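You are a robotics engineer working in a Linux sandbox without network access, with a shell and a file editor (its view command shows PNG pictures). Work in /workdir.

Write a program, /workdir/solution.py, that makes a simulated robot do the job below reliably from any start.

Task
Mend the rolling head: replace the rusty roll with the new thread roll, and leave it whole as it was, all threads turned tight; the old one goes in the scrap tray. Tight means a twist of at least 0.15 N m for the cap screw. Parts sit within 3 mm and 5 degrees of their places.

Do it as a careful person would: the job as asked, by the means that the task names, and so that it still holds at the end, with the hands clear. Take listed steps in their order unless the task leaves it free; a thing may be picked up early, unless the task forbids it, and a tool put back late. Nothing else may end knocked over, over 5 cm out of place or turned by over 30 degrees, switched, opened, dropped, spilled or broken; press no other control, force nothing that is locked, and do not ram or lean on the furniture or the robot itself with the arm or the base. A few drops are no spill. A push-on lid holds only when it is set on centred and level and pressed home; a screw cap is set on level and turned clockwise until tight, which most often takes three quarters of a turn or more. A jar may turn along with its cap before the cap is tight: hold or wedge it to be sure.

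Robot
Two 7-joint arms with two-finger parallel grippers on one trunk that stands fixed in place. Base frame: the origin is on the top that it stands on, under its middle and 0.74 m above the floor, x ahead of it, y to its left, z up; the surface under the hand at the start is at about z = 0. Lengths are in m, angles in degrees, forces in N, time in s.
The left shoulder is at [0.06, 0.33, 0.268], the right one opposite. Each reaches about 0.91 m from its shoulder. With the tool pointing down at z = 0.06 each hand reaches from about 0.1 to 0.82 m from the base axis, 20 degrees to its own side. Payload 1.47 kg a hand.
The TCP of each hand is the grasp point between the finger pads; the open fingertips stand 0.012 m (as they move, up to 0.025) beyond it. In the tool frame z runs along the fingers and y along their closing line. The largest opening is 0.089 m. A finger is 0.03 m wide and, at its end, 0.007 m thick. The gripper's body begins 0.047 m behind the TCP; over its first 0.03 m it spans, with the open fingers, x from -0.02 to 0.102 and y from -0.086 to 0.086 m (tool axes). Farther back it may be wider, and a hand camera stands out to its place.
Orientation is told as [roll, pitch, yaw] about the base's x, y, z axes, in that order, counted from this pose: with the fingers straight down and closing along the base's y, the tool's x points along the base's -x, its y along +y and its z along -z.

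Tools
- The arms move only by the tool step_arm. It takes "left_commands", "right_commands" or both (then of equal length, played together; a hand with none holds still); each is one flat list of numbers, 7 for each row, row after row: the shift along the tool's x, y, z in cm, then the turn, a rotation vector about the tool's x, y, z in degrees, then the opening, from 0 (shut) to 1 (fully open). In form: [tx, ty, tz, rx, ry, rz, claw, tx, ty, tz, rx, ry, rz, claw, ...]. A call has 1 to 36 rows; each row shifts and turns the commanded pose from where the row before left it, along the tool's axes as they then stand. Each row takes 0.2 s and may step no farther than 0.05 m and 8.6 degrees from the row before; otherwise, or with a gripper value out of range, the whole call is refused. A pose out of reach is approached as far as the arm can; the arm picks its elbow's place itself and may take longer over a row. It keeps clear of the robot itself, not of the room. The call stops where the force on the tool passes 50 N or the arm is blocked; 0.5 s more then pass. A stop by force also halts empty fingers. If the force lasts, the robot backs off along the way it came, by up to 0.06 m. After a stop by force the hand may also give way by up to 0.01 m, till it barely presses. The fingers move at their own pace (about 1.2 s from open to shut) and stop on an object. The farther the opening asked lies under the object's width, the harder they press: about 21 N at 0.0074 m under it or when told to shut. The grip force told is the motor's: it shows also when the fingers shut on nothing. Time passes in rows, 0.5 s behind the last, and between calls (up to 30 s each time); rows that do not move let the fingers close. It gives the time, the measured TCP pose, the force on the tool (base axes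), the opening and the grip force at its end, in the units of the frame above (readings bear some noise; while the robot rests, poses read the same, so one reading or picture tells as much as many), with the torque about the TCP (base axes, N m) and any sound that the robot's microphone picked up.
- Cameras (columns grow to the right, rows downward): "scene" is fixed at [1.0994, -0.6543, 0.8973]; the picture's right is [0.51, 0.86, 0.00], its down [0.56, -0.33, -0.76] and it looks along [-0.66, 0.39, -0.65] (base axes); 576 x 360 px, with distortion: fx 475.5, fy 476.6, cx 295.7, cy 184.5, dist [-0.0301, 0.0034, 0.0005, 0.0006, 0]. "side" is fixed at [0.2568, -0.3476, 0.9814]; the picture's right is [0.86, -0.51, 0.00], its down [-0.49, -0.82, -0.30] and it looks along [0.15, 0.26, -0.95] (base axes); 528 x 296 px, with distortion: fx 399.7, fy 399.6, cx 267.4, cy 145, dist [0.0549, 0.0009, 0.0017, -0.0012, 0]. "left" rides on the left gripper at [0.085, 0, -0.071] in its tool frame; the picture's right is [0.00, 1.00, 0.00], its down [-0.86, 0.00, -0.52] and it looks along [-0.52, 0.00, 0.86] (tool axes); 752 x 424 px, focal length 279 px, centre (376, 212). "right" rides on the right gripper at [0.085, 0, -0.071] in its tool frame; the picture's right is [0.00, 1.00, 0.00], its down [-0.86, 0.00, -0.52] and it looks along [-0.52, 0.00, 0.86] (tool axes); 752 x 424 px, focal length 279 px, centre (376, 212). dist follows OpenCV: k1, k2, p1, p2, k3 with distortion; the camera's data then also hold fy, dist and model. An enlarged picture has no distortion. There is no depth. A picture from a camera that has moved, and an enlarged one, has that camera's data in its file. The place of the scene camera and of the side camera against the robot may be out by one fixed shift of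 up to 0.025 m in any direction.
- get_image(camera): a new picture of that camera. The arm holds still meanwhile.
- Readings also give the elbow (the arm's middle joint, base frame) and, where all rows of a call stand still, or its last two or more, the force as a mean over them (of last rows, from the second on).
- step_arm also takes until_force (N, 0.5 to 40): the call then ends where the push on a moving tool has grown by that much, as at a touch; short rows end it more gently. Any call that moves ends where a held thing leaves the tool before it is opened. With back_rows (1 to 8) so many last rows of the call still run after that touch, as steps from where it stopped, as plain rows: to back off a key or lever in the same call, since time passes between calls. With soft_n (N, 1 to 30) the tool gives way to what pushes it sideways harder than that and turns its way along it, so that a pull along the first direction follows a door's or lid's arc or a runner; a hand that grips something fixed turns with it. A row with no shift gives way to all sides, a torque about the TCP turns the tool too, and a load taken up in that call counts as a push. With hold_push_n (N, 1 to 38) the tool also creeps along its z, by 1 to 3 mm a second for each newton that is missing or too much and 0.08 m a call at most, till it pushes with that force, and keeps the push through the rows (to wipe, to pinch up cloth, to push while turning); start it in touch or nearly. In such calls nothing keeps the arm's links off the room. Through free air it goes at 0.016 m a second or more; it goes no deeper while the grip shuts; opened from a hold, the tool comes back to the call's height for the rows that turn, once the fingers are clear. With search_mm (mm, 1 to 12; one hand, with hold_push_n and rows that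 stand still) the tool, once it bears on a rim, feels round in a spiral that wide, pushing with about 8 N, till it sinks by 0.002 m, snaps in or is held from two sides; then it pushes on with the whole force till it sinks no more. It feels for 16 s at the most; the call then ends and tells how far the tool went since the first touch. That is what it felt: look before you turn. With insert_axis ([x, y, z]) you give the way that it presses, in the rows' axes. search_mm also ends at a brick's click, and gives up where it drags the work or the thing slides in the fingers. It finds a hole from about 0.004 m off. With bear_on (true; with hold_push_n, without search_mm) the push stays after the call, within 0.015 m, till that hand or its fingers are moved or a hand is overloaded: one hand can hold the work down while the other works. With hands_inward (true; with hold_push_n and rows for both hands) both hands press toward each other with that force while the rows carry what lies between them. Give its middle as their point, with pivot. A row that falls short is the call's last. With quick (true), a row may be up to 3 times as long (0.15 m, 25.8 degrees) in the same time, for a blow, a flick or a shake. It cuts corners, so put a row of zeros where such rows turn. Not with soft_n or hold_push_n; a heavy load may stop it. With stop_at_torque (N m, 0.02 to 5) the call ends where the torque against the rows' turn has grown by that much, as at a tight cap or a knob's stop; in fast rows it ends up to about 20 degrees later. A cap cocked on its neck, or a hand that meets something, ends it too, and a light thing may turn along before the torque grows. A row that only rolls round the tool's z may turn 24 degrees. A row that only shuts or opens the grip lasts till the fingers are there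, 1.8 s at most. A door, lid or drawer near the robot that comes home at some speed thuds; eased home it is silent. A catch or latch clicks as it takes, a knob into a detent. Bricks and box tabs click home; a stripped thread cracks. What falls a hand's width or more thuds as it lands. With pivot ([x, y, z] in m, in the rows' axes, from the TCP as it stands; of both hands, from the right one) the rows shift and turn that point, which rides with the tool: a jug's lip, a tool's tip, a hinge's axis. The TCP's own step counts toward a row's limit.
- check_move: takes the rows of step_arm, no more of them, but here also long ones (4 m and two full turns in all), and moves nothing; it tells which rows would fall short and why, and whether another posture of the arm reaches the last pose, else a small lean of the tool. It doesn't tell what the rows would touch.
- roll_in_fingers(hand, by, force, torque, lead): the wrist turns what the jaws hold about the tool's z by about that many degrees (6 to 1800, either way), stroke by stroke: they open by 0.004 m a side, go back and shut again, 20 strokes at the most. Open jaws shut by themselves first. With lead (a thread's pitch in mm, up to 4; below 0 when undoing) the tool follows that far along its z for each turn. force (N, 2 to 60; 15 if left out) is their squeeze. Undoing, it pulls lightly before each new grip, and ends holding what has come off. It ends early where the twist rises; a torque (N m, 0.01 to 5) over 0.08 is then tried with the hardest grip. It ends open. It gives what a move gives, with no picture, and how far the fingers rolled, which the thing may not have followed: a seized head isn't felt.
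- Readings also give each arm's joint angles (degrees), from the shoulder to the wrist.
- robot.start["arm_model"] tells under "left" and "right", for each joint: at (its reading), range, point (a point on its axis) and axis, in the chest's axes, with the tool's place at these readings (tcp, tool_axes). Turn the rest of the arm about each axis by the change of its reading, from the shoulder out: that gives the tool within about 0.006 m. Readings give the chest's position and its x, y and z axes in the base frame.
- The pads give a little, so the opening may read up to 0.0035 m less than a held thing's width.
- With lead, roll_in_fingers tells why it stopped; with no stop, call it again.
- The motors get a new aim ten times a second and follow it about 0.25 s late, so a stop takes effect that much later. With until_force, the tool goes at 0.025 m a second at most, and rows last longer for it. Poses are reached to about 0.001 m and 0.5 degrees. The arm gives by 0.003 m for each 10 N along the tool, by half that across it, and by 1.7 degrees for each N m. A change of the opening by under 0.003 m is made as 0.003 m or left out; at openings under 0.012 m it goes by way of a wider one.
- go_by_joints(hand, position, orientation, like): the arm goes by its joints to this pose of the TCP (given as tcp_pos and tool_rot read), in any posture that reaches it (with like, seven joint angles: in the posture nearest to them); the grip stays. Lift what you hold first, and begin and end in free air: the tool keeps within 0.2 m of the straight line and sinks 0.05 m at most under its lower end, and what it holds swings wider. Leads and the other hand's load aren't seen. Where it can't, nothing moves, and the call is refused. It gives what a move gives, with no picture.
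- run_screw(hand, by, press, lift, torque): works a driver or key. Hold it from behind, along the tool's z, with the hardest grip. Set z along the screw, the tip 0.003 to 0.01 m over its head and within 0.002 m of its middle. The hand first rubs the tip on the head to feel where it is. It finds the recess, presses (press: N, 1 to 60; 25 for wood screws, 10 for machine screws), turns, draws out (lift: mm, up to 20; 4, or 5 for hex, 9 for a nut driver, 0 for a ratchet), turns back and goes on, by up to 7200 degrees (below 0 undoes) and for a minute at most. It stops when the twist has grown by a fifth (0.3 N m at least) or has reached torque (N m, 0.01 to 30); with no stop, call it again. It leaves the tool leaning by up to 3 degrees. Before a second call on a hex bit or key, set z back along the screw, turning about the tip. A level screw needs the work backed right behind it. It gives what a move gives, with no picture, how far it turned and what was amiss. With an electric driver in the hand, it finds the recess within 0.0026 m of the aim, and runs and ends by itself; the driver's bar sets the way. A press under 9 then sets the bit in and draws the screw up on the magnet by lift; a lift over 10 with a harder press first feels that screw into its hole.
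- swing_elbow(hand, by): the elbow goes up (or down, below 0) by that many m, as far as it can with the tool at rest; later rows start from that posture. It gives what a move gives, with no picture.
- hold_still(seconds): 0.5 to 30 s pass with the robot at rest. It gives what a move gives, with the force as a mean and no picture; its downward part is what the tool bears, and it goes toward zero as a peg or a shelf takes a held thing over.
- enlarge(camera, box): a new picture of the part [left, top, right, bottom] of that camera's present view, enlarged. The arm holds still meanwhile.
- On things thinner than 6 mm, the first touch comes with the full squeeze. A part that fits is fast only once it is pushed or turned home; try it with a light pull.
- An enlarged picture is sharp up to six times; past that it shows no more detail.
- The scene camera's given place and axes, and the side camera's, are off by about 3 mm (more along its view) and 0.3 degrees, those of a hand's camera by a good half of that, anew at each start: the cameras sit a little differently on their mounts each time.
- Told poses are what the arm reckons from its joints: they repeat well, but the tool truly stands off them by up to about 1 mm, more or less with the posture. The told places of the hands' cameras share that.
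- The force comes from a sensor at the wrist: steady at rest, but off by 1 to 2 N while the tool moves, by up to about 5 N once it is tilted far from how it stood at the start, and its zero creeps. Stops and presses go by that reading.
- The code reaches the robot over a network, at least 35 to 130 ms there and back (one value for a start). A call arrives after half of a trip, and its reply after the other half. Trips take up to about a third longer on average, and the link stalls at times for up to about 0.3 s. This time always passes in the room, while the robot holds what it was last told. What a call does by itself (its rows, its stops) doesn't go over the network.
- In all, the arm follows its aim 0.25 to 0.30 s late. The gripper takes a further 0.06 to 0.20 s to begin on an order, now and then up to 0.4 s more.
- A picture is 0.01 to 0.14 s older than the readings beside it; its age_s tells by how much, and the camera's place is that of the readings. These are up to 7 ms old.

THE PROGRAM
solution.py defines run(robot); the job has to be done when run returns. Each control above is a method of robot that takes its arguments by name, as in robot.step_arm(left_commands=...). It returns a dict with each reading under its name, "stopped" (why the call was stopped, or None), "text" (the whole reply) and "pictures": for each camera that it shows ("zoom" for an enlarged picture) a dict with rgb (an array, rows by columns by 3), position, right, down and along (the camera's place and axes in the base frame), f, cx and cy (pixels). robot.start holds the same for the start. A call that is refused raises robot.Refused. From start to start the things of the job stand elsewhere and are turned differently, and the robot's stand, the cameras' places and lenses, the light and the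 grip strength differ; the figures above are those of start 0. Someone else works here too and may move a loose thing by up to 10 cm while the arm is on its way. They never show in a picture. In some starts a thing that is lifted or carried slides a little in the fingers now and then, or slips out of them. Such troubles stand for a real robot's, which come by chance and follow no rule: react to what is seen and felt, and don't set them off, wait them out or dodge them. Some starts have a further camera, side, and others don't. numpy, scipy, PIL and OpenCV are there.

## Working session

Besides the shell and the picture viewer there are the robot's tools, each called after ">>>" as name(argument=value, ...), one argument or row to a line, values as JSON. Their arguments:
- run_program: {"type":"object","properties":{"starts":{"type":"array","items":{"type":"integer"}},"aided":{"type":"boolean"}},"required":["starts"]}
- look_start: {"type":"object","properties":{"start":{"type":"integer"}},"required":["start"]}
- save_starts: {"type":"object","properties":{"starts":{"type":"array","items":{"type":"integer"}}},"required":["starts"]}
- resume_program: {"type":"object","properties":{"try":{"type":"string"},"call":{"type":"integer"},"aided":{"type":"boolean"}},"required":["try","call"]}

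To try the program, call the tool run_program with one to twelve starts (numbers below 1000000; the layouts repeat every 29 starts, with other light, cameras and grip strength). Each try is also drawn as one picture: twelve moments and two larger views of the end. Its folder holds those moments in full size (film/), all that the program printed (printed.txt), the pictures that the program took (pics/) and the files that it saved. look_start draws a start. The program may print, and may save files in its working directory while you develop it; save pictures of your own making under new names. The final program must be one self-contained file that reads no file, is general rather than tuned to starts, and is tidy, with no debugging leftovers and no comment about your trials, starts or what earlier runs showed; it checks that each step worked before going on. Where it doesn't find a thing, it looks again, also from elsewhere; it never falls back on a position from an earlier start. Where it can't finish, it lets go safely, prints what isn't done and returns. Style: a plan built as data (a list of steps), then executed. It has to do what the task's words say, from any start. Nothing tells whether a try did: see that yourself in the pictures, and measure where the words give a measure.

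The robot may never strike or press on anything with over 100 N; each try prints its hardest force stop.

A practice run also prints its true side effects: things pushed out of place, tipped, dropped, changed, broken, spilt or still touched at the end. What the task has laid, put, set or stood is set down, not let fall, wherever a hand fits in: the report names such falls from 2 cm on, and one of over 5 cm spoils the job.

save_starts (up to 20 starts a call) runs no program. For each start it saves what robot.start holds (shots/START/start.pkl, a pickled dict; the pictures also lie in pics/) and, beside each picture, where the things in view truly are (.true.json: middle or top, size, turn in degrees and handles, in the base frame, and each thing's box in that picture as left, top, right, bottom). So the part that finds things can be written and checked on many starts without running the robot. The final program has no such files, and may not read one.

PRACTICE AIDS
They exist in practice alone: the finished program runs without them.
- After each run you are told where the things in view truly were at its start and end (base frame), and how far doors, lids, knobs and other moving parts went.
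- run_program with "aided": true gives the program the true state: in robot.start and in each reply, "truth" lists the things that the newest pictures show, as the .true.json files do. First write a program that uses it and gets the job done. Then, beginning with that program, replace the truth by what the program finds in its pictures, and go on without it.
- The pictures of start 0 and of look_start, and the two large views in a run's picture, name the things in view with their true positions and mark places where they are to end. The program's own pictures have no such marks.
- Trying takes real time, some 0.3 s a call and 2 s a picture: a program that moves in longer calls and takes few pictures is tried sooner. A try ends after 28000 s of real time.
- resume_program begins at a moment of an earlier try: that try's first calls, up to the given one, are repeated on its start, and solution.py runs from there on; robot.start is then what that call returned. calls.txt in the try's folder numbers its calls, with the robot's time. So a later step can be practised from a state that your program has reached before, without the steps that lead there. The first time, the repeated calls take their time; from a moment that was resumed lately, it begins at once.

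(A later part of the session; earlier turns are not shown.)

```bash
cd /workdir && ls && wc -l src/*.py
```

```text
pics
runs
shots
solution.py
src
start0
tools
view
   71 src/a_head.py
  157 src/b_arm.py
  186 src/c_view.py
   72 src/d_parts.py
   85 src/e_room.py
  165 src/f_fit.py
  260 src/g_hands.py
  385 src/h_job.py
 1381 total
```

```bash
cd /workdir && cat src/a_head.py src/b_arm.py
```

```text
"""Mend the rolling head: swap its rusty thread roll for the new one.

The cap screws are spun out with the fingers and ride in the front plate while it
is lifted off.  Plate and washer wait on the table, the rusty roll goes into the
scrap tray, the new roll, the washer and the plate go back on, and the screws are
spun in and tightened with the hex key.  Everything is found with the hand cameras.
Lengths are in m, angles in degrees, forces in N.
"""
from collections import namedtuple
from dataclasses import dataclass

import cv2
import numpy as np
from scipy import ndimage
from scipy.optimize import least_squares
from scipy.spatial.transform import Rotation


class Trouble(Exception):
    """A step did not work out."""


# ---------------------------------------------------------------- geometry

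UP = np.array([0.0, 0.0, 1.0])
TOOL_DOWN = np.diag([-1.0, 1.0, -1.0])


def unit(angle):
    return np.stack([np.cos(np.radians(angle)), np.sin(np.radians(angle))], axis=-1)


def bearing(v):
    return np.degrees(np.arctan2(v[..., 1], v[..., 0]))


def distance(a, b):
    """Distance as seen from above."""
    return np.linalg.norm(np.asarray(a)[..., :2] - np.asarray(b)[..., :2], axis=-1)


def wrap(angle, period=360.0):
    return (angle + period / 2) % period - period / 2


def at(xy, z):
    """The point or points at this height over xy."""
    xy = np.asarray(xy, float)
    return np.stack(np.broadcast_arrays(xy[..., 0], xy[..., 1], z), axis=-1)


def turn(axis, angle):
    """Rotation matrix or matrices about one axis."""
    vectors = np.radians(angle)[..., None] * np.eye(3)["xyz".index(axis)]
    return Rotation.from_rotvec(vectors).as_matrix()


def turn_between(a, b):
    """The rotation vector, in a's axes and degrees, that takes axes a to axes b."""
    return Rotation.from_matrix(a.T @ b).as_rotvec(degrees=True)


def pointing_down(yaw, pitch=0.0):
    """Tool axes for fingers down at this yaw, then pitched about their closing line."""
    return turn("z", yaw) @ TOOL_DOWN @ turn("y", pitch)


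def yaw_and_pitch(axes):
    yaw = bearing(axes[:, 1]) - 90
    rest = pointing_down(yaw).T @ axes
    return yaw, np.degrees(np.arctan2(rest[0, 2], rest[0, 0]))


# ---------------------------------------------------------------- the arms

SHOULDERS = {"left": np.array([0.06, 0.33]), "right": np.array([0.06, -0.33])}
FULL_GAP = 0.0889
MAX_ROWS = 36
ROW_TURN = 8.0
WRIST_RANGE = (25.0, 335.0)             # tool yaw, counted from the arm's own heading
GIVE = np.array([0.00015, 0.00015, 0.0003])     # m for each N, in tool axes
SHOULDER_GAP = 0.22                     # the hand passes its own shoulder no nearer
CLEAR_HEIGHT = 0.13                     # all that lies or stands on the table is lower
LOOKOUT_HEIGHT = 0.38
CAMERA_AT = np.array([0.085, 0.0, -0.071])
CAMERA_AXES = np.array([[0.0, 1.0, 0.0], [-0.855, 0.0, -0.519], [-0.519, 0.0, 0.855]])
CAMERA_FOCAL, PICTURE_SIZE = 279.0, np.array([752, 424])


def fingertip(gap):
    """How far the fingertips stand beyond the TCP; the fingers swing on links."""
    return 0.0254 - 0.0542 + float(np.sqrt(0.0542 ** 2 - ((gap - 0.018) / 2) ** 2))


class Arm:
    """One arm: its latest readings, the pose that it was last told, and its camera."""

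    def __init__(self, robot, side):
        self.robot, self.side, self.shoulder = robot, side, SHOULDERS[side]
        self._read(robot.start)
        self.aim, self.aim_axes, self.claw = self.pos, self.axes, 1.0
        self.hang = 0.0                 # how far a held thing reaches below the TCP
        self.parked = False
        self.camera_shift = np.zeros(3)
        self.table_colour = None

    def _read(self, reply):
        def reading(name):
            return np.array(reply[f"{self.side}_{name}"], float)

        self.pos = reading("tcp_pos")
        self.axes = Rotation.from_euler("xyz", reading("tool_rot"), degrees=True).as_matrix() @ TOOL_DOWN
        self.force, self.moment = reading("wrist_force"), reading("moment")
        self.gap = float(reading("finger_gap"))
        self.last_joint = reading("joint angles")[6]

    def _rows(self, poses):
        pos, axes, rows = self.aim, self.aim_axes, []
        for next_pos, next_axes, claw in poses:
            rows += [*(axes.T @ (next_pos - pos) * 100), *turn_between(axes, next_axes), claw]
            pos, axes = next_pos, next_axes
        return {f"{self.side}_commands": [round(float(value), 5) for value in rows]}

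    def play(self, poses, **options):
        """Run through (position, axes, claw) poses, one a row; False if that was cut short."""
        self.parked = False
        for first in range(0, len(poses), MAX_ROWS):
            batch, force = poses[first:first + MAX_ROWS], self.force
            reply = self.robot.step_arm(**self._rows(batch), **options)
            self._read(reply)
            self.aim, self.aim_axes, self.claw = batch[-1]
            if reply["stopped"]:
                self.aim = self.pos - self.axes @ (GIVE * ((self.force - force) @ self.axes))
                self.aim_axes = self.axes
                return False
        return True

    def _arrived(self):
        """In free air: is the tool at its aim?  Also keeps the reckoned aim from drifting."""
        miss, twist = self.pos - self.aim, turn_between(self.aim_axes, self.axes)
        there = np.linalg.norm(miss) < 0.002 and np.linalg.norm(twist) < 1.5
        share = 0.25 if there else 1.0
        self.aim = self.aim + share * miss
        self.aim_axes = self.aim_axes @ Rotation.from_rotvec(share * twist, degrees=True).as_matrix()
        return there

    def _straight(self, pos, axes, step):
        twist = turn_between(self.aim_axes, self.aim_axes if axes is None else axes)
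        count = 1 + int(max(np.linalg.norm(pos - self.aim) / step, np.linalg.norm(twist) / ROW_TURN))
        return [(self.aim + share * (pos - self.aim),
                 self.aim_axes @ Rotation.from_rotvec(share * twist, degrees=True).as_matrix(),
                 self.claw) for share in np.arange(1, count + 1) / count]

    def move(self, pos, axes=None, step=0.02):
        """A straight move through free air."""
        return self.play(self._straight(pos, axes, step)) and self._arrived()

    def feel(self, pos, axes=None, step=0.004, limit=7.0):
        """A slow straight move that ends at a touch; gives the force that it met."""
        force = self.force
        self.play(self._straight(pos, axes, step), until_force=limit)
        return self.force - force

    def set_gap(self, gap):
        self.play([(self.aim, self.aim_axes, min(1.0, gap / FULL_GAP))])

    def heading(self, pos):
        return bearing(np.asarray(pos)[..., :2] - self.shoulder)

    def wrist(self, pos, yaw):
        return (yaw - self.heading(pos)) % 360

    def wrist_allows(self, pos, yaw):
        return WRIST_RANGE[0] <= self.wrist(pos, yaw) <= WRIST_RANGE[1]

    def _route(self, pos, yaw, pitch, step=0.04, row_turn=ROW_TURN):
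        """Where to rise to, and the poses from there to above pos, with the wrist in its range."""
        lowest = CLEAR_HEIGHT + max(self.hang, fingertip(0.018))
        heights = np.clip([self.aim[2], pos[2]], lowest, LOOKOUT_HEIGHT)
        heights[0] = max(heights[0], min(heights[1], LOOKOUT_HEIGHT - 0.05))
        shares = np.linspace(0, 1, 400)
        way = self.aim[:2] + shares[:, None] * (pos[:2] - self.aim[:2]) - self.shoulder
        radii = np.linalg.norm(way, axis=1)
        way *= np.maximum(1, min(SHOULDER_GAP, radii[0], radii[-1]) / radii)[:, None]
        points = at(way + self.shoulder, np.interp(shares, [0, 1], heights))
        yaw_now, pitch_now = yaw_and_pitch(self.aim_axes)
        wrist_now = 180 + self.last_joint * np.sign(self.shoulder[1])
        wrist_now += wrap(self.wrist(self.aim, yaw_now) - wrist_now)
        yaws = self.heading(points) + np.interp(shares, [0, 1], [wrist_now, self.wrist(pos, yaw)])
        pitches = np.interp(shares, [0, 1], [pitch_now, pitch])
        rows = np.cumsum(np.maximum(np.linalg.norm(np.diff(points, axis=0), axis=1) / step,
                                    np.hypot(np.diff(yaws), np.diff(pitches)) / row_turn) + 1e-9)
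        picks = np.searchsorted(rows, np.linspace(0, rows[-1], int(rows[-1] * 1.05) + 2)[1:] - 1e-12) + 1
        return points[0], [(points[i], pointing_down(yaws[i], pitches[i]), self.claw) for i in picks]

    def reaches(self, pos, yaw, pitch=0.0):
        if not self.wrist_allows(pos, yaw):
            return False
        top, poses = self._route(pos, yaw, pitch, step=0.1, row_turn=30.0)
        poses = [(top, self.aim_axes, self.claw), *poses, (pos, *poses[-1][1:])]
        return "fall short" not in self.robot.check_move(**self._rows(poses))["text"]

    def travel(self, pos, yaw, pitch=0.0):
        """Go to pos or, where that is low, to the clear height above it."""
        top, poses = self._route(pos, yaw, pitch, step=0.03 if self.hang else 0.04)
        went = abs(top[2] - self.aim[2]) < 0.01 or self.play(self._straight(top, None, 0.03))
        went = went and self.play(poses) and self._arrived()
        return went and (pos[2] < self.aim[2] + 0.005 or self.move(pos, step=0.04))

    def park(self):
        """Fold up high in front of the shoulder, out of the other arm's way."""
        if not self.parked:
            self.parked = self.travel(at(self.shoulder + [0.23, 0.0], 0.55), 180.0)
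        return self.parked

    def _view(self, picture):
        return View(picture, self.axes @ self.camera_shift, self.table_colour)

    def look(self):
        return self._view(self.robot.get_image(camera=self.side)["pictures"][self.side])

    def look_closely(self, point, radius):
        """An enlarged picture of what lies within radius of the point."""
        local = CAMERA_AXES @ ((point - self.pos) @ self.axes - CAMERA_AT)
        half = PICTURE_SIZE / 2 * np.clip(CAMERA_FOCAL * radius / local[2] / 212, 1 / 5, 1)
        middle = np.clip(PICTURE_SIZE / 2 + CAMERA_FOCAL * local[:2] / local[2], half, PICTURE_SIZE - half)
        box = [int(round(value)) for value in (*(middle - half), *(middle + half))]
        return self._view(self.robot.enlarge(camera=self.side, box=box)["pictures"]["zoom"])
```

```bash
cd /workdir && cat src/c_view.py src/d_parts.py
```

```text
# ---------------------------------------------------------------- pictures

STRONG_EDGE = 0.025
NEAR, FAR = 1, -1

# Colours as ranges of hue, saturation and value.
COLOURS = {
    "red": ((-15, 10), (0.4, 1.0), (0.12, 1.0)),
    "orange": ((11, 30), (0.42, 1.0), (0.5, 1.0)),
    "handle": ((5, 36), (0.3, 1.0), (0.12, 1.0)),
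    "rust": ((9, 31), (0.25, 1.0), (0.1, 0.65)),
    "bronze": ((32, 56), (0.38, 1.0), (0.2, 1.0)),
    "blue": ((200, 240), (0.42, 1.0), (0.15, 1.0)),
}


def tint(rgb):
    """Colour without brightness: the logarithms of red and of blue over green."""
    tone = np.log(cv2.GaussianBlur(rgb.astype(np.float32), (0, 0), 0.8) + 4)
    return tone[..., [0, 2]] - tone[..., 1:2]


def table_colour(views):
    """Tint and brightness of the table: the commonest colour in the views that is not grey."""
    tints = np.vstack([tint(view.rgb)[::4, ::4].reshape(-1, 2) for view in views])
    greens = np.concatenate([view.rgb[::4, ::4, 1].ravel() for view in views])
    coloured = (np.hypot(*tints.T) > 0.18) & (greens > 50)
    counts, *bins = np.histogram2d(*tints[coloured].T, bins=60, range=[[-1.2, 1.2]] * 2)
    peak = np.unravel_index(ndimage.gaussian_filter(counts, 1).argmax(), counts.shape)
    near = np.hypot(*(tints - [bins[0][peak[0]] + 0.02, bins[1][peak[1]] + 0.02]).T) < 0.15
    return np.median(tints[near], axis=0), float(np.median(greens[near]))


def sample(image, pixels):
    """The image's values at these pixels, 0 outside it."""
    flat = np.clip(pixels, -9, 9000).reshape(-1, 2).astype(np.float32)
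    padded = np.pad(flat, ((0, -len(flat) % 1024), (0, 0))).reshape(-1, 1024, 2)
    values = cv2.remap(image, padded, None, cv2.INTER_LINEAR).reshape(-1, *image.shape[2:])
    return values[:len(flat)].reshape(*pixels.shape[:-1], *image.shape[2:])


class View:
    """One picture, with its camera moved by the given shift."""

    def __init__(self, picture, shift, table):
        self.rgb, self.table = picture["rgb"], table
        self.eye = np.array(picture["position"], float) + shift
        self.axes = np.array([picture[name] for name in ("right", "down", "along")], float)
        self.focal = picture["f"]
        self.centre = np.array([picture["cx"], picture["cy"]], float)
        self._tensors = {}

    def project(self, points):
        local = (np.asarray(points, float) - self.eye) @ self.axes.T
        return self.centre + self.focal * local[..., :2] / np.maximum(local[..., 2:], 1e-3)

    def shows(self, pixels):
        height, width = self.rgb.shape[:2]
        return np.all((pixels >= 2) & (pixels <= [width - 3, height - 3]), axis=-1)

    def mask(self, colour):
        """1 where the picture has this colour, else 0."""
        rgb = cv2.GaussianBlur(self.rgb.astype(np.float32) / 255, (0, 0), 0.7)
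        if colour in COLOURS:
            hsv = cv2.cvtColor(rgb, cv2.COLOR_RGB2HSV)
            hsv[..., 0] = (hsv[..., 0] + 30) % 360 - 30
            low, high = np.array(COLOURS[colour]).T
            return np.all((hsv >= low) & (hsv <= high), axis=2).astype(np.float32)
        tints, brightness = tint(self.rgb), rgb[..., 1] * 255 / self.table[1]
        table = (np.linalg.norm(tints - self.table[0], axis=2) < 0.16) & (brightness > 0.3)
        grey = ~table & (np.linalg.norm(tints, axis=2) < 0.3)
        masks = {"table": table, "steel": grey & (brightness > 0.8), "dark": brightness < 0.72}
        return masks[colour].astype(np.float32)

    def edge_strength(self, pixels, normals, blur=0):
        """How much more the colour changes across an edge at these pixels than along it."""
        if blur not in self._tensors:
            tone = cv2.GaussianBlur(np.sqrt(self.rgb.astype(np.float32) / 255), (0, 0), 0.8)
            gx, gy = (cv2.Sobel(tone, cv2.CV_32F, i, 1 - i, scale=0.125) for i in (1, 0))
            tensor = np.dstack([(gx * gx - gy * gy).mean(2), (2 * gx * gy).mean(2)])
            if blur:
                size = np.linalg.norm(tensor, axis=2, keepdims=True) + 1e-12
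                tensor = cv2.GaussianBlur(tensor / size * np.tanh(size / STRONG_EDGE ** 2), (0, 0), blur)
            self._tensors[blur] = tensor
        tensor = sample(self._tensors[blur], pixels)
        nx, ny = normals[..., 0], normals[..., 1]
        return tensor[..., 0] * (nx * nx - ny * ny) + tensor[..., 1] * 2 * nx * ny


def rim(radius, z, seen=0, centre=(0.0, 0.0), arc=(0.0, 360.0)):
    """Points on a level circle, as rows of (point, tangent, facing).

    seen is NEAR or FAR for a rim that shows only where its outside faces the eye or faces away.
    """
    count = max(4, int(radius * np.radians(arc[1] - arc[0]) / 0.0012))
    out = at(unit(arc[0] + (np.arange(count) + 0.5) * (arc[1] - arc[0]) / count), 0.0)
    return np.stack([at(centre, z) + radius * out, np.cross(UP, out), seen * out], axis=1)


def outline(corners, radius, z, seen=0):
    """The level outline at this distance around a polygon, in the form that rim gives."""
    pieces = []
    for i, corner in enumerate(corners):
        after = corners[(i + 1) % len(corners)]
        first, last = bearing(corner - corners[i - 1]) - 90, bearing(after - corner) - 90
        pieces.append(rim(radius, z, seen, corner, (first, first + (last - first) % 360)))
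        out = at(unit(last), 0.0)
        side = np.linspace(at(corner, z), at(after, z), int(distance(corner, after) / 0.0015))
        pieces.append(np.stack(np.broadcast_arrays(side + radius * out, np.cross(UP, out), seen * out), axis=1))
    return np.vstack(pieces)


def draw(view, edges, origin, axes):
    """Pixels and picture normals of a part's edges at one pose or many, and which are seen."""
    points, tangents, facing = (edges[:, i] @ np.swapaxes(axes, -1, -2) for i in range(3))
    points = points + origin[..., None, :]
    pixels = view.project(points)
    along = view.project(points + 1e-4 * tangents) - pixels
    normals = along[..., ::-1] * [1, -1] / (np.linalg.norm(along, axis=-1, keepdims=True) + 1e-9)
    visible = (np.sum(facing * (view.eye - points), axis=-1) >= 0) & view.shows(pixels)
    return pixels, normals, visible


def snap(view, pixels, normals, reach):
    """The way from each pixel along its normal to the best edge within reach, and its weight."""
    steps = np.arange(-reach - 0.5, reach + 0.51, 0.25)
    probes = pixels[:, None] + steps[:, None] * normals[:, None]
    strength = np.sqrt(np.maximum(view.edge_strength(probes, normals[:, None]), 0))
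    strength = ndimage.gaussian_filter1d(strength, 2.0, axis=1, mode="nearest")
    peaks, inner = np.zeros_like(strength), strength[:, 1:-1]
    peaks[:, 1:-1] = np.where((inner > strength[:, :-2]) & (inner >= strength[:, 2:]), inner, 0)
    peaks = np.tanh(peaks / STRONG_EDGE)
    best = np.argmax(peaks * np.exp(-0.5 * (steps / reach) ** 2), axis=1)
    return steps[best], peaks[np.arange(len(best)), best]


def refine(sights, edges, guess, sway):
    """Fit the parameters of a part's pose to the edges in each (view, pose function) pair.

    sway tells how far each parameter may be from its guess.  Gives the parameters and the
    share of the part's edges that the pictures then bear out.
    """
    guess = found = np.array(guess, float)

    def misses(parameters, matches):
        out = []
        for (view, pose), (points, targets, normals, weight) in zip(sights, matches):
            origin, axes = pose(parameters)
            out.append(np.sum((view.project(points @ axes.T + origin) - targets) * normals, axis=1) * weight)
        return np.concatenate(out + [(parameters - guess) / sway])

    for reach in (4.0, 3.0, 2.0, 1.5):
        matches = []
        for view, pose in sights:
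            pixels, normals, visible = draw(view, edges, *pose(found))
            if visible.sum() < 10:
                return found, 0.0
            pixels, normals = pixels[visible], normals[visible]
            way, weight = snap(view, pixels, normals, reach)
            matches.append((edges[visible, 0], pixels + way[:, None] * normals, normals, weight))
        found = least_squares(misses, found, loss="soft_l1", f_scale=0.4, x_scale=sway,
                              max_nfev=8, args=(matches,)).x
    weights = np.concatenate([match[3] for match in matches])
    return found, float(np.mean((weights > 0.25) & (np.abs(misses(found, matches)[:len(weights)]) < weights)))


def match(view, edges, pose, ranges):
    """Search each parameter's (low, high, step) for the part, and refine the best few poses.

    A step should move the part's edges by about a millimetre.  Gives what refine gives.
    """
    steps = np.array([step for _, _, step in ranges])
    grid = np.stack(np.meshgrid(*[np.arange(low, high + step / 2, step) for low, high, step in ranges],
                                indexing="ij"), axis=-1)
    trials, few = grid.reshape(-1, len(ranges)), edges[::1 + len(edges) // 160]
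    blur = max(1, round(0.0005 * view.focal / np.linalg.norm(pose(trials.mean(0))[0] - view.eye)))
    scores = []
    for batch in np.array_split(trials, 1 + len(trials) // 1000):
        pixels, normals, visible = draw(view, few, *pose(batch))
        scores.append(np.sum(view.edge_strength(pixels, normals, blur) * visible, axis=1))
    scores = np.concatenate(scores).reshape(grid.shape[:-1])
    peaks = np.where(scores == ndimage.maximum_filter(scores, 3), scores, -np.inf).ravel()
    best = [i for i in np.argsort(-peaks)[:4] if peaks[i] > -np.inf]
    return max((refine([(view, pose)], edges, trials[i], 2 * steps) for i in best), key=lambda fit: fit[1])


# ---------------------------------------------------------------- the things of the job

# Heights in the head: where a roll, a washer and the plate bear, and the screws' heads when tight.
ROLL_SEAT, WASHER_SEAT, PLATE_SEAT, SCREW_TOP = 0.044, 0.070, 0.076, 0.092
PIN_TOP = 0.082
PINS = 0.031 * unit(np.array([0.0, 120.0, 240.0]))
SCREW_WIDTH, SOCKET_DEPTH, THREAD_LENGTH = 0.013, 0.005, 0.008
TRAY_FLOOR = 0.004
# The key, from the middle of its handle: the way to its tip, and the three corners that a hand
# camera sees it end at (tip, near and far end of the handle), as along, down and rounding radius.
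KEY_LENGTH, KEY_DEPTH = 0.099, 0.006
KEY_CORNERS = np.array([[0.0005, 0.0985, 0.0008], [0.0345, 0.006, 0.004], [-0.0336, -0.004, 0.004]])
HOLDER_FLOOR, HOLDER_TOP = 0.004, 0.045


def screw_edges(centre):
    """The head of a screw that bears on the plate."""
    return np.vstack([rim(0.0065, 0.0155, FAR, centre), rim(0.0065, 0.008, NEAR, centre)])


BARE_PLATE_EDGES = np.vstack([
    rim(0.009, 0.0245), rim(0.0105, 0.026), rim(0.0124, 0.026), rim(0.013, 0.008, NEAR),
    outline(PINS, 0.014, 0.008), outline(PINS, 0.014, 0.0, NEAR)])
PLATE_EDGES = np.vstack([BARE_PLATE_EDGES, *map(screw_edges, PINS)])
ROLL_EDGES = np.vstack([rim(0.021, 0.026), rim(0.0093, 0.026), rim(0.0083, 0.025)])
WASHER_EDGES = np.vstack([rim(0.0145, 0.006), rim(0.015, 0.0, NEAR), rim(0.0094, 0.006), rim(0.0084, 0.005)])
TRAY_EDGES = outline(np.array([[1, -1], [1, 1], [-1, 1], [-1, -1]]) * [0.057, 0.042], 0.008, 0.030)
HOLE_EDGES = np.vstack([rim(0.0055, HOLDER_TOP), rim(0.004, HOLDER_TOP - 0.0015)])

# radius, height: the space that it takes.  look: how it shows from afar, as rings of
# (colour, height, inner radius, outer radius, share of the ring that has the colour).
# period: the turn after which it looks the same, 0 if it is round.  grip: its width, the
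# fingertips' height over its underside, and how far off its middle the pads take it.
@dataclass(eq=False)
class Thing:
    name: str
    radius: float
    height: float
    look: tuple
    edges: np.ndarray = None
    period: float = 0
    grip: tuple = None


Grip = namedtuple("Grip", "width tips offset")
Place = namedtuple("Place", "pos yaw")      # pos is the middle of the underside

HEAD = Thing("rolling head", 0.093, 0.102, (
    ("steel", 0.086, 0.013, 0.024, 0.9), ("dark", 0.012, 0.056, 0.066, 0.8),
    ("table", 0.0, 0.097, 0.11, 0.9)))
KEY = Thing("hex key", 0.06, 0.112, (
    ("orange", 0.105, 0.0, 0.007, 1.0), ("orange", 0.105, 0.025, 0.036, 0.17),
    ("blue", 0.01, 0.015, 0.04, 0.3)), grip=Grip(0.018, None, 0.0))
HOLE = Thing("key holder's hole", 0.004, HOLDER_TOP, (), HOLE_EDGES)
TRAY = Thing("scrap tray", 0.083, 0.03, (
    ("red", 0.02, 0.03, 0.05, 1.0), ("red", 0.02, 0.05, 0.07, 0.7),
    ("table", 0.015, 0.088, 0.1, 0.9)), TRAY_EDGES, 180)
PLATE = Thing("front plate", 0.045, 0.026, (
    ("steel", 0.012, 0.013, 0.026, 0.8), ("table", 0.008, 0.048, 0.058, 0.9)),
    BARE_PLATE_EDGES, 120, Grip(0.026, 0.012, 0.0085))
WASHER = Thing("washer", 0.015, 0.006, (
    ("bronze", 0.005, 0.01, 0.014, 0.9), ("table", 0.003, 0.02, 0.028, 0.9)),
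    WASHER_EDGES, 0, Grip(0.030, 0.001, 0.0))
RUSTY_ROLL = Thing("rusty roll", 0.023, 0.026, (
    ("rust", 0.026, 0.011, 0.02, 0.8), ("rust", 0.026, 0.0, 0.011, 0.6)),
    ROLL_EDGES, 0, Grip(0.046, 0.003, 0.0))
NEW_ROLL = Thing("new roll", 0.023, 0.026, (
    ("steel", 0.026, 0.011, 0.02, 0.95), ("table", 0.018, 0.03, 0.035, 0.95),
    ("table", 0.018, 0.035, 0.04, 0.95)),
    ROLL_EDGES, 0, Grip(0.046, 0.003, 0.0))
```

```bash
cd /workdir && cat src/e_room.py src/f_fit.py
```

```text
# ---------------------------------------------------------------- the table from above

CELL, MAP_CORNER = 0.002, np.array([-0.15, -0.65])
MAP = MAP_CORNER + CELL * np.moveaxis(np.mgrid[0:500, 0:650], 0, -1)


def from_above(view, image, z):
    """The image laid onto the map at this height."""
    corner = at(MAP_CORNER, z) - view.eye
    camera = np.array([[view.focal, 0, view.centre[0]], [0, view.focal, view.centre[1]], [0, 0, 1]])
    warp = camera @ view.axes @ np.column_stack([[0, CELL, 0], [CELL, 0, 0], corner])
    ahead = (at(MAP, z) - view.eye) @ view.axes[2] > 0.01
    return ahead * cv2.warpPerspective(image, warp, MAP.shape[1::-1], flags=cv2.INTER_LINEAR | cv2.WARP_INVERSE_MAP)


def likeness(view, thing):
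    """A map of how much each place looks like the thing; about 1 where it is."""
    score = np.ones(MAP.shape[:2])
    for colour, z, inner, outer, share in thing.look:
        cells = int(outer / CELL)
        radii = CELL * np.hypot(*np.mgrid[-cells:cells + 1, -cells:cells + 1])
        ring = ((radii >= inner) & (radii <= outer)).astype(np.float32)
        found = cv2.filter2D(from_above(view, view.mask(colour), z), -1, ring / ring.sum())
        score *= np.minimum(found / share, 1.15)
    return score


def sighting(views, thing, allowed):
    """The allowed place where the views agree best that the thing is, or None."""
    score = np.sort([likeness(view, thing) for view in views], axis=0)[-2:].mean(0) * allowed
    score = ndimage.gaussian_filter(score, 0.7)
    if score.max() < 0.6:
        return None
    patches, _ = ndimage.label(score > 0.95 * score.max())
    return MAP[patches == patches.flat[score.argmax()]].mean(0)


class Room:
    """Where there is room on the table: maps of the bare table, and the things on it."""

    LOW, HIGH = 0.0, 0.07

    def __init__(self, views, places):
        """A place is clear at a height if some line of sight passes there and meets the table."""
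        self.places, self.clear = places, {}
        for z in (self.LOW, self.HIGH):
            clear = np.max([from_above(view, np.maximum(view.mask("table"), view.mask("red") * (z > 0)), z)
                            for view in views], axis=0) > 0.5
            for thing, place in places.items():
                clear |= distance(MAP, place.pos) < thing.radius + 0.01
            for shoulder in SHOULDERS.values():
                clear &= distance(MAP, shoulder) > 0.07
            blocked = ndimage.binary_opening(~clear, iterations=2, border_value=1)
            self.clear[z] = (CELL * ndimage.distance_transform_edt(~blocked)).astype(np.float32)

    def clearance(self, points, ignore=()):
        """How far each point is, sideways, from anything that reaches up to it."""
        cells = ((points[..., :2] - MAP_CORNER) / CELL)[..., ::-1]
        room = np.where(points[..., 2] < self.HIGH - 0.01, *(sample(self.clear[z], cells) for z in self.clear))
        for thing, place in self.places.items():
            if thing not in ignore:
                below = points[..., 2] < place.pos[2] + thing.height + 0.01
                room = np.where(below, np.minimum(room, distance(points, place.pos) - thing.radius), room)
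        return room

    def hand_clearance(self, pos, axes, gap, ignore):
        """The least clearance of the fingers, their knuckles and the body with the camera."""
        points = [(x, side * (gap / 2 + out), z) for x in (-0.015, 0.015) for side in (-1, 1)
                  for out, z in ((0.012, 0.02), (0.035, -0.025))]
        points += [(x, y, -0.047) for x in np.linspace(-0.02, 0.102, 5) for y in np.linspace(-0.07, 0.07, 5)]
        return self.clearance(pos + np.array(points) @ axes.T, ignore).min()

    def free_spot(self, thing, arms, shunned):
        """A bare spot near the head, in easy reach of these arms and away from the shunned places."""
        spots = MAP[::4, ::4].reshape(-1, 2)
        cost = distance(spots, self.places[HEAD].pos)
        cost += 10 * np.maximum(0, thing.radius + 0.035 - self.clearance(at(spots, 0.0), [thing]))
        cost += 3 * np.maximum(0, 0.09 - self.clearance(at(spots, self.HIGH), [thing, HEAD]))
        for arm in arms:
            cost += 10 * np.maximum(0, np.abs(distance(spots, arm.shoulder) - 0.43) - 0.19)
        for pos in shunned:
            cost += distance(spots, pos) < 0.08
        return at(spots[cost.argmin()], 0.0)


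# ---------------------------------------------------------------- measuring things

GOOD_FIT = 0.45


def around(value, spread, step):
    return value - spread, value + spread, step


def upright(values):
    """The pose of a thing that stands at x, y, z with this yaw."""
    return values[..., :3], turn("z", values[..., 3])


def fit_standing(view, thing, pos, spread, heights=(0.0, 0.0, 1e-5)):
    """Where the thing stands within spread of pos, or None."""
    yaws = (0.0, thing.period - 2.0, 2.0) if thing.period else (0.0, 0.0, 1e-3)
    step = 0.002 if thing.period else 0.001
    ranges = [around(pos[0], spread, step), around(pos[1], spread, step),
              (pos[2] + heights[0], pos[2] + heights[1], heights[2]), yaws]
    found, share = match(view, thing.edges, upright, ranges)
    return Place(found[:3], found[3]) if share > GOOD_FIT else None


def fit_head(views, tool_axes, pos):
    """The head's place and the camera's shift, from views of the plate at several wrist turns."""
    singles = [fit_standing(view, PLATE, at(pos, PLATE_SEAT), 0.012, (-0.003, 0.003, 0.003)) for view in views]
    seen = [(view, axes, place) for view, axes, place in zip(views, tool_axes, singles) if place]
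    if len(seen) < 3:
        return None
    x, y, *shift = np.linalg.lstsq(np.vstack([np.hstack([np.eye(3, 2), -axes]) for _, axes, _ in seen]),
                                   np.concatenate([place.pos - PLATE_SEAT * UP for _, _, place in seen]),
                                   rcond=None)[0]
    sights = [(view, lambda p, axes=axes: (at(p, PLATE_SEAT) - axes @ p[3:], turn("z", p[2])))
              for view, axes, _ in seen]
    found = [x, y, seen[0][2].yaw, *shift]
    for _ in range(3):
        found, share = refine(sights, PLATE_EDGES, found, np.array([0.003, 0.003, 3, 0.003, 0.003, 0.003]))
    return (Place(at(found, 0.0), found[2]), found[3:]) if share > GOOD_FIT else None


def rustiest_side(views, head):
    """The direction from the head's middle to the roll whose rim is the rustiest."""
    def rust(yaw):
        rim_points = at(head.pos[:2] + 0.031 * unit(yaw) + 0.019 * unit(yaw + np.arange(-90, 91, 5)), WASHER_SEAT)
        return np.mean([sample(view.mask("rust"), view.project(rim_points)) for view in views])

    sides = head.yaw + np.array([0, 120, 240])
    shares = np.array([rust(yaw) for yaw in sides])
    if shares.max() < 0.1 or shares.max() < 2 * np.median(shares):
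        raise Trouble("no roll stands out as rusty")
    return sides[shares.argmax()]


def screw_rise(view, head, index):
    """How far this screw's head stands above the plate, or None if it is not seen."""
    found, share = match(view, screw_edges(PINS[index]), upright, [
        around(head.pos[0], 0, 1e-4), around(head.pos[1], 0, 1e-4),
        (PLATE_SEAT - 0.001, PLATE_SEAT + 0.012, 0.0005), around(head.yaw, 0, 0.1)])
    return found[2] - PLATE_SEAT if share > GOOD_FIT else None


def fit_key(view, pos):
    """The place of the key that stands in its holder near pos, or None."""
    handle = from_above(view, view.mask("handle"), HOLDER_FLOOR + KEY_LENGTH) > 0.5
    patches, _ = ndimage.label(handle)
    near = patches[handle & (distance(MAP, pos) < 0.015)]
    cells = MAP[patches == np.bincount(near).argmax()] if len(near) else []
    if not 0.001 < len(cells) * CELL ** 2 < 0.003:
        return None
    return Place(at(cells.mean(0), 0.0), bearing(np.linalg.eigh(np.cov(cells.T))[1][:, 1]))


@dataclass
class Hold:
    """How a thing sits in the fingers.

    values are the tool's x, y, z of the middle of its top face, its tilt about the fingers'
    closing line, and its yaw against the tool's.
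    """

    thing: Thing
    values: np.ndarray

    @property
    def tilt(self):
        return self.values[3]

    @property
    def length(self):
        return self.thing.height

    def pose(self, values):
        """The middle of the thing's underside, and its axes, in the tool's frame."""
        axes = turn("y", values[..., 3]) @ TOOL_DOWN @ turn("z", values[..., 4])
        return values[..., :3] - self.length * axes[..., 2], axes

    def tool_at(self, foot, yaw):
        """The tool's pose at this yaw that brings the thing's underside to foot, upright."""
        axes = pointing_down(yaw, -np.clip(self.tilt, -25, 25))
        return foot - axes @ self.pose(self.values)[0], axes

    def measure(self, view, pos, axes):
        """Take the values from this view, with the tool at pos; False if the thing is not seen."""
        def pose(values):
            origin, own_axes = self.pose(values)
            return pos + origin @ axes.T, axes @ own_axes

        x, _, z, tilt, spin = self.values
        y_range, spin_range = around(0, 0, 0.0003), around(spin, 0, 1.0 if self.thing.period else 1e-3)
        fits = []
        for x_range, z_range, tilt_range in (
                (around(x, 0.002, 0.001), around(z, 0.002, 0.001), around(tilt, 2, 2)),
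                (around(x, 0.012, 0.0015), (z - 0.006, z + 0.024, 0.0015), around(0, 42, 3.5))):
            fits.append(match(view, self.thing.edges, pose, [x_range, y_range, z_range, tilt_range, spin_range]))
            if fits[-1][1] > 0.7:
                break
        values, share = max(fits, key=lambda fit: fit[1])
        if share > GOOD_FIT:
            self.values = values
        return share > GOOD_FIT


class KeyHold(Hold):
    """The key in the fingers; the values tell of the middle of its handle."""

    length = KEY_LENGTH

    def measure(self, view, pos, axes):
        """Solve for the key's pose from the angles at which its tip and its handle's ends show."""
        eye = ((view.eye - pos) @ axes)[[0, 2]]
        angles = np.arange(8.0, 68.0, 0.03)
        x, z = (eye + 0.18 * unit(90 + angles)).T

        def strip(image, *offsets):
            points = np.array([np.column_stack([x, np.full_like(x, y), z]) for y in offsets])
            return sample(image, view.project(pos + points @ axes.T)).mean(0)

        middle, tone = np.linspace(-0.0015, 0.0015, 7), np.sqrt(view.rgb.astype(np.float32))
        runs, count = ndimage.label(ndimage.binary_closing(strip(view.mask("handle"), *middle) > 0.5, np.ones(40)))
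        if not count:
            return False
        handle = np.flatnonzero(runs == np.bincount(runs)[1:].argmax() + 1)
        change = np.linalg.norm(ndimage.gaussian_filter1d(strip(tone, *middle), 3, axis=0, order=1), axis=1)
        near, far = (np.argmax(change * (np.abs(np.arange(len(angles)) - end) < 20)) for end in handle[[0, -1]])
        shade = (strip(tone, *middle)[:, 1] / (strip(tone, -0.007, -0.006, 0.006, 0.007)[:, 1] + 1e-3))[:max(0, near - 20)]
        if len(shade) < 100 or shade[-20:].mean() > 0.85:
            return False
        beyond = np.flatnonzero(shade > (1 + shade[-20:].mean()) / 2)
        if not len(beyond):
            return False
        seen = angles[[beyond[-1], near, far]]

        def misses(values):
            sights = values[:2] + KEY_CORNERS[:, :2] @ turn("z", values[2])[:2, :2] - eye
            rounding = np.degrees(KEY_CORNERS[:, 2] / np.linalg.norm(sights, axis=1))
            return bearing(sights) - 90 + rounding * [-1, -1, 1] - seen

        fit = least_squares(misses, self.values[[0, 2, 3]], x_scale=[0.001, 0.001, 1.0])
        if fit.cost > 1e-3 or abs(fit.x[0]) > 0.015 or not -0.02 < fit.x[1] < 0.036:
            return False
        self.values[[0, 2, 3]] = fit.x
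        return True
```

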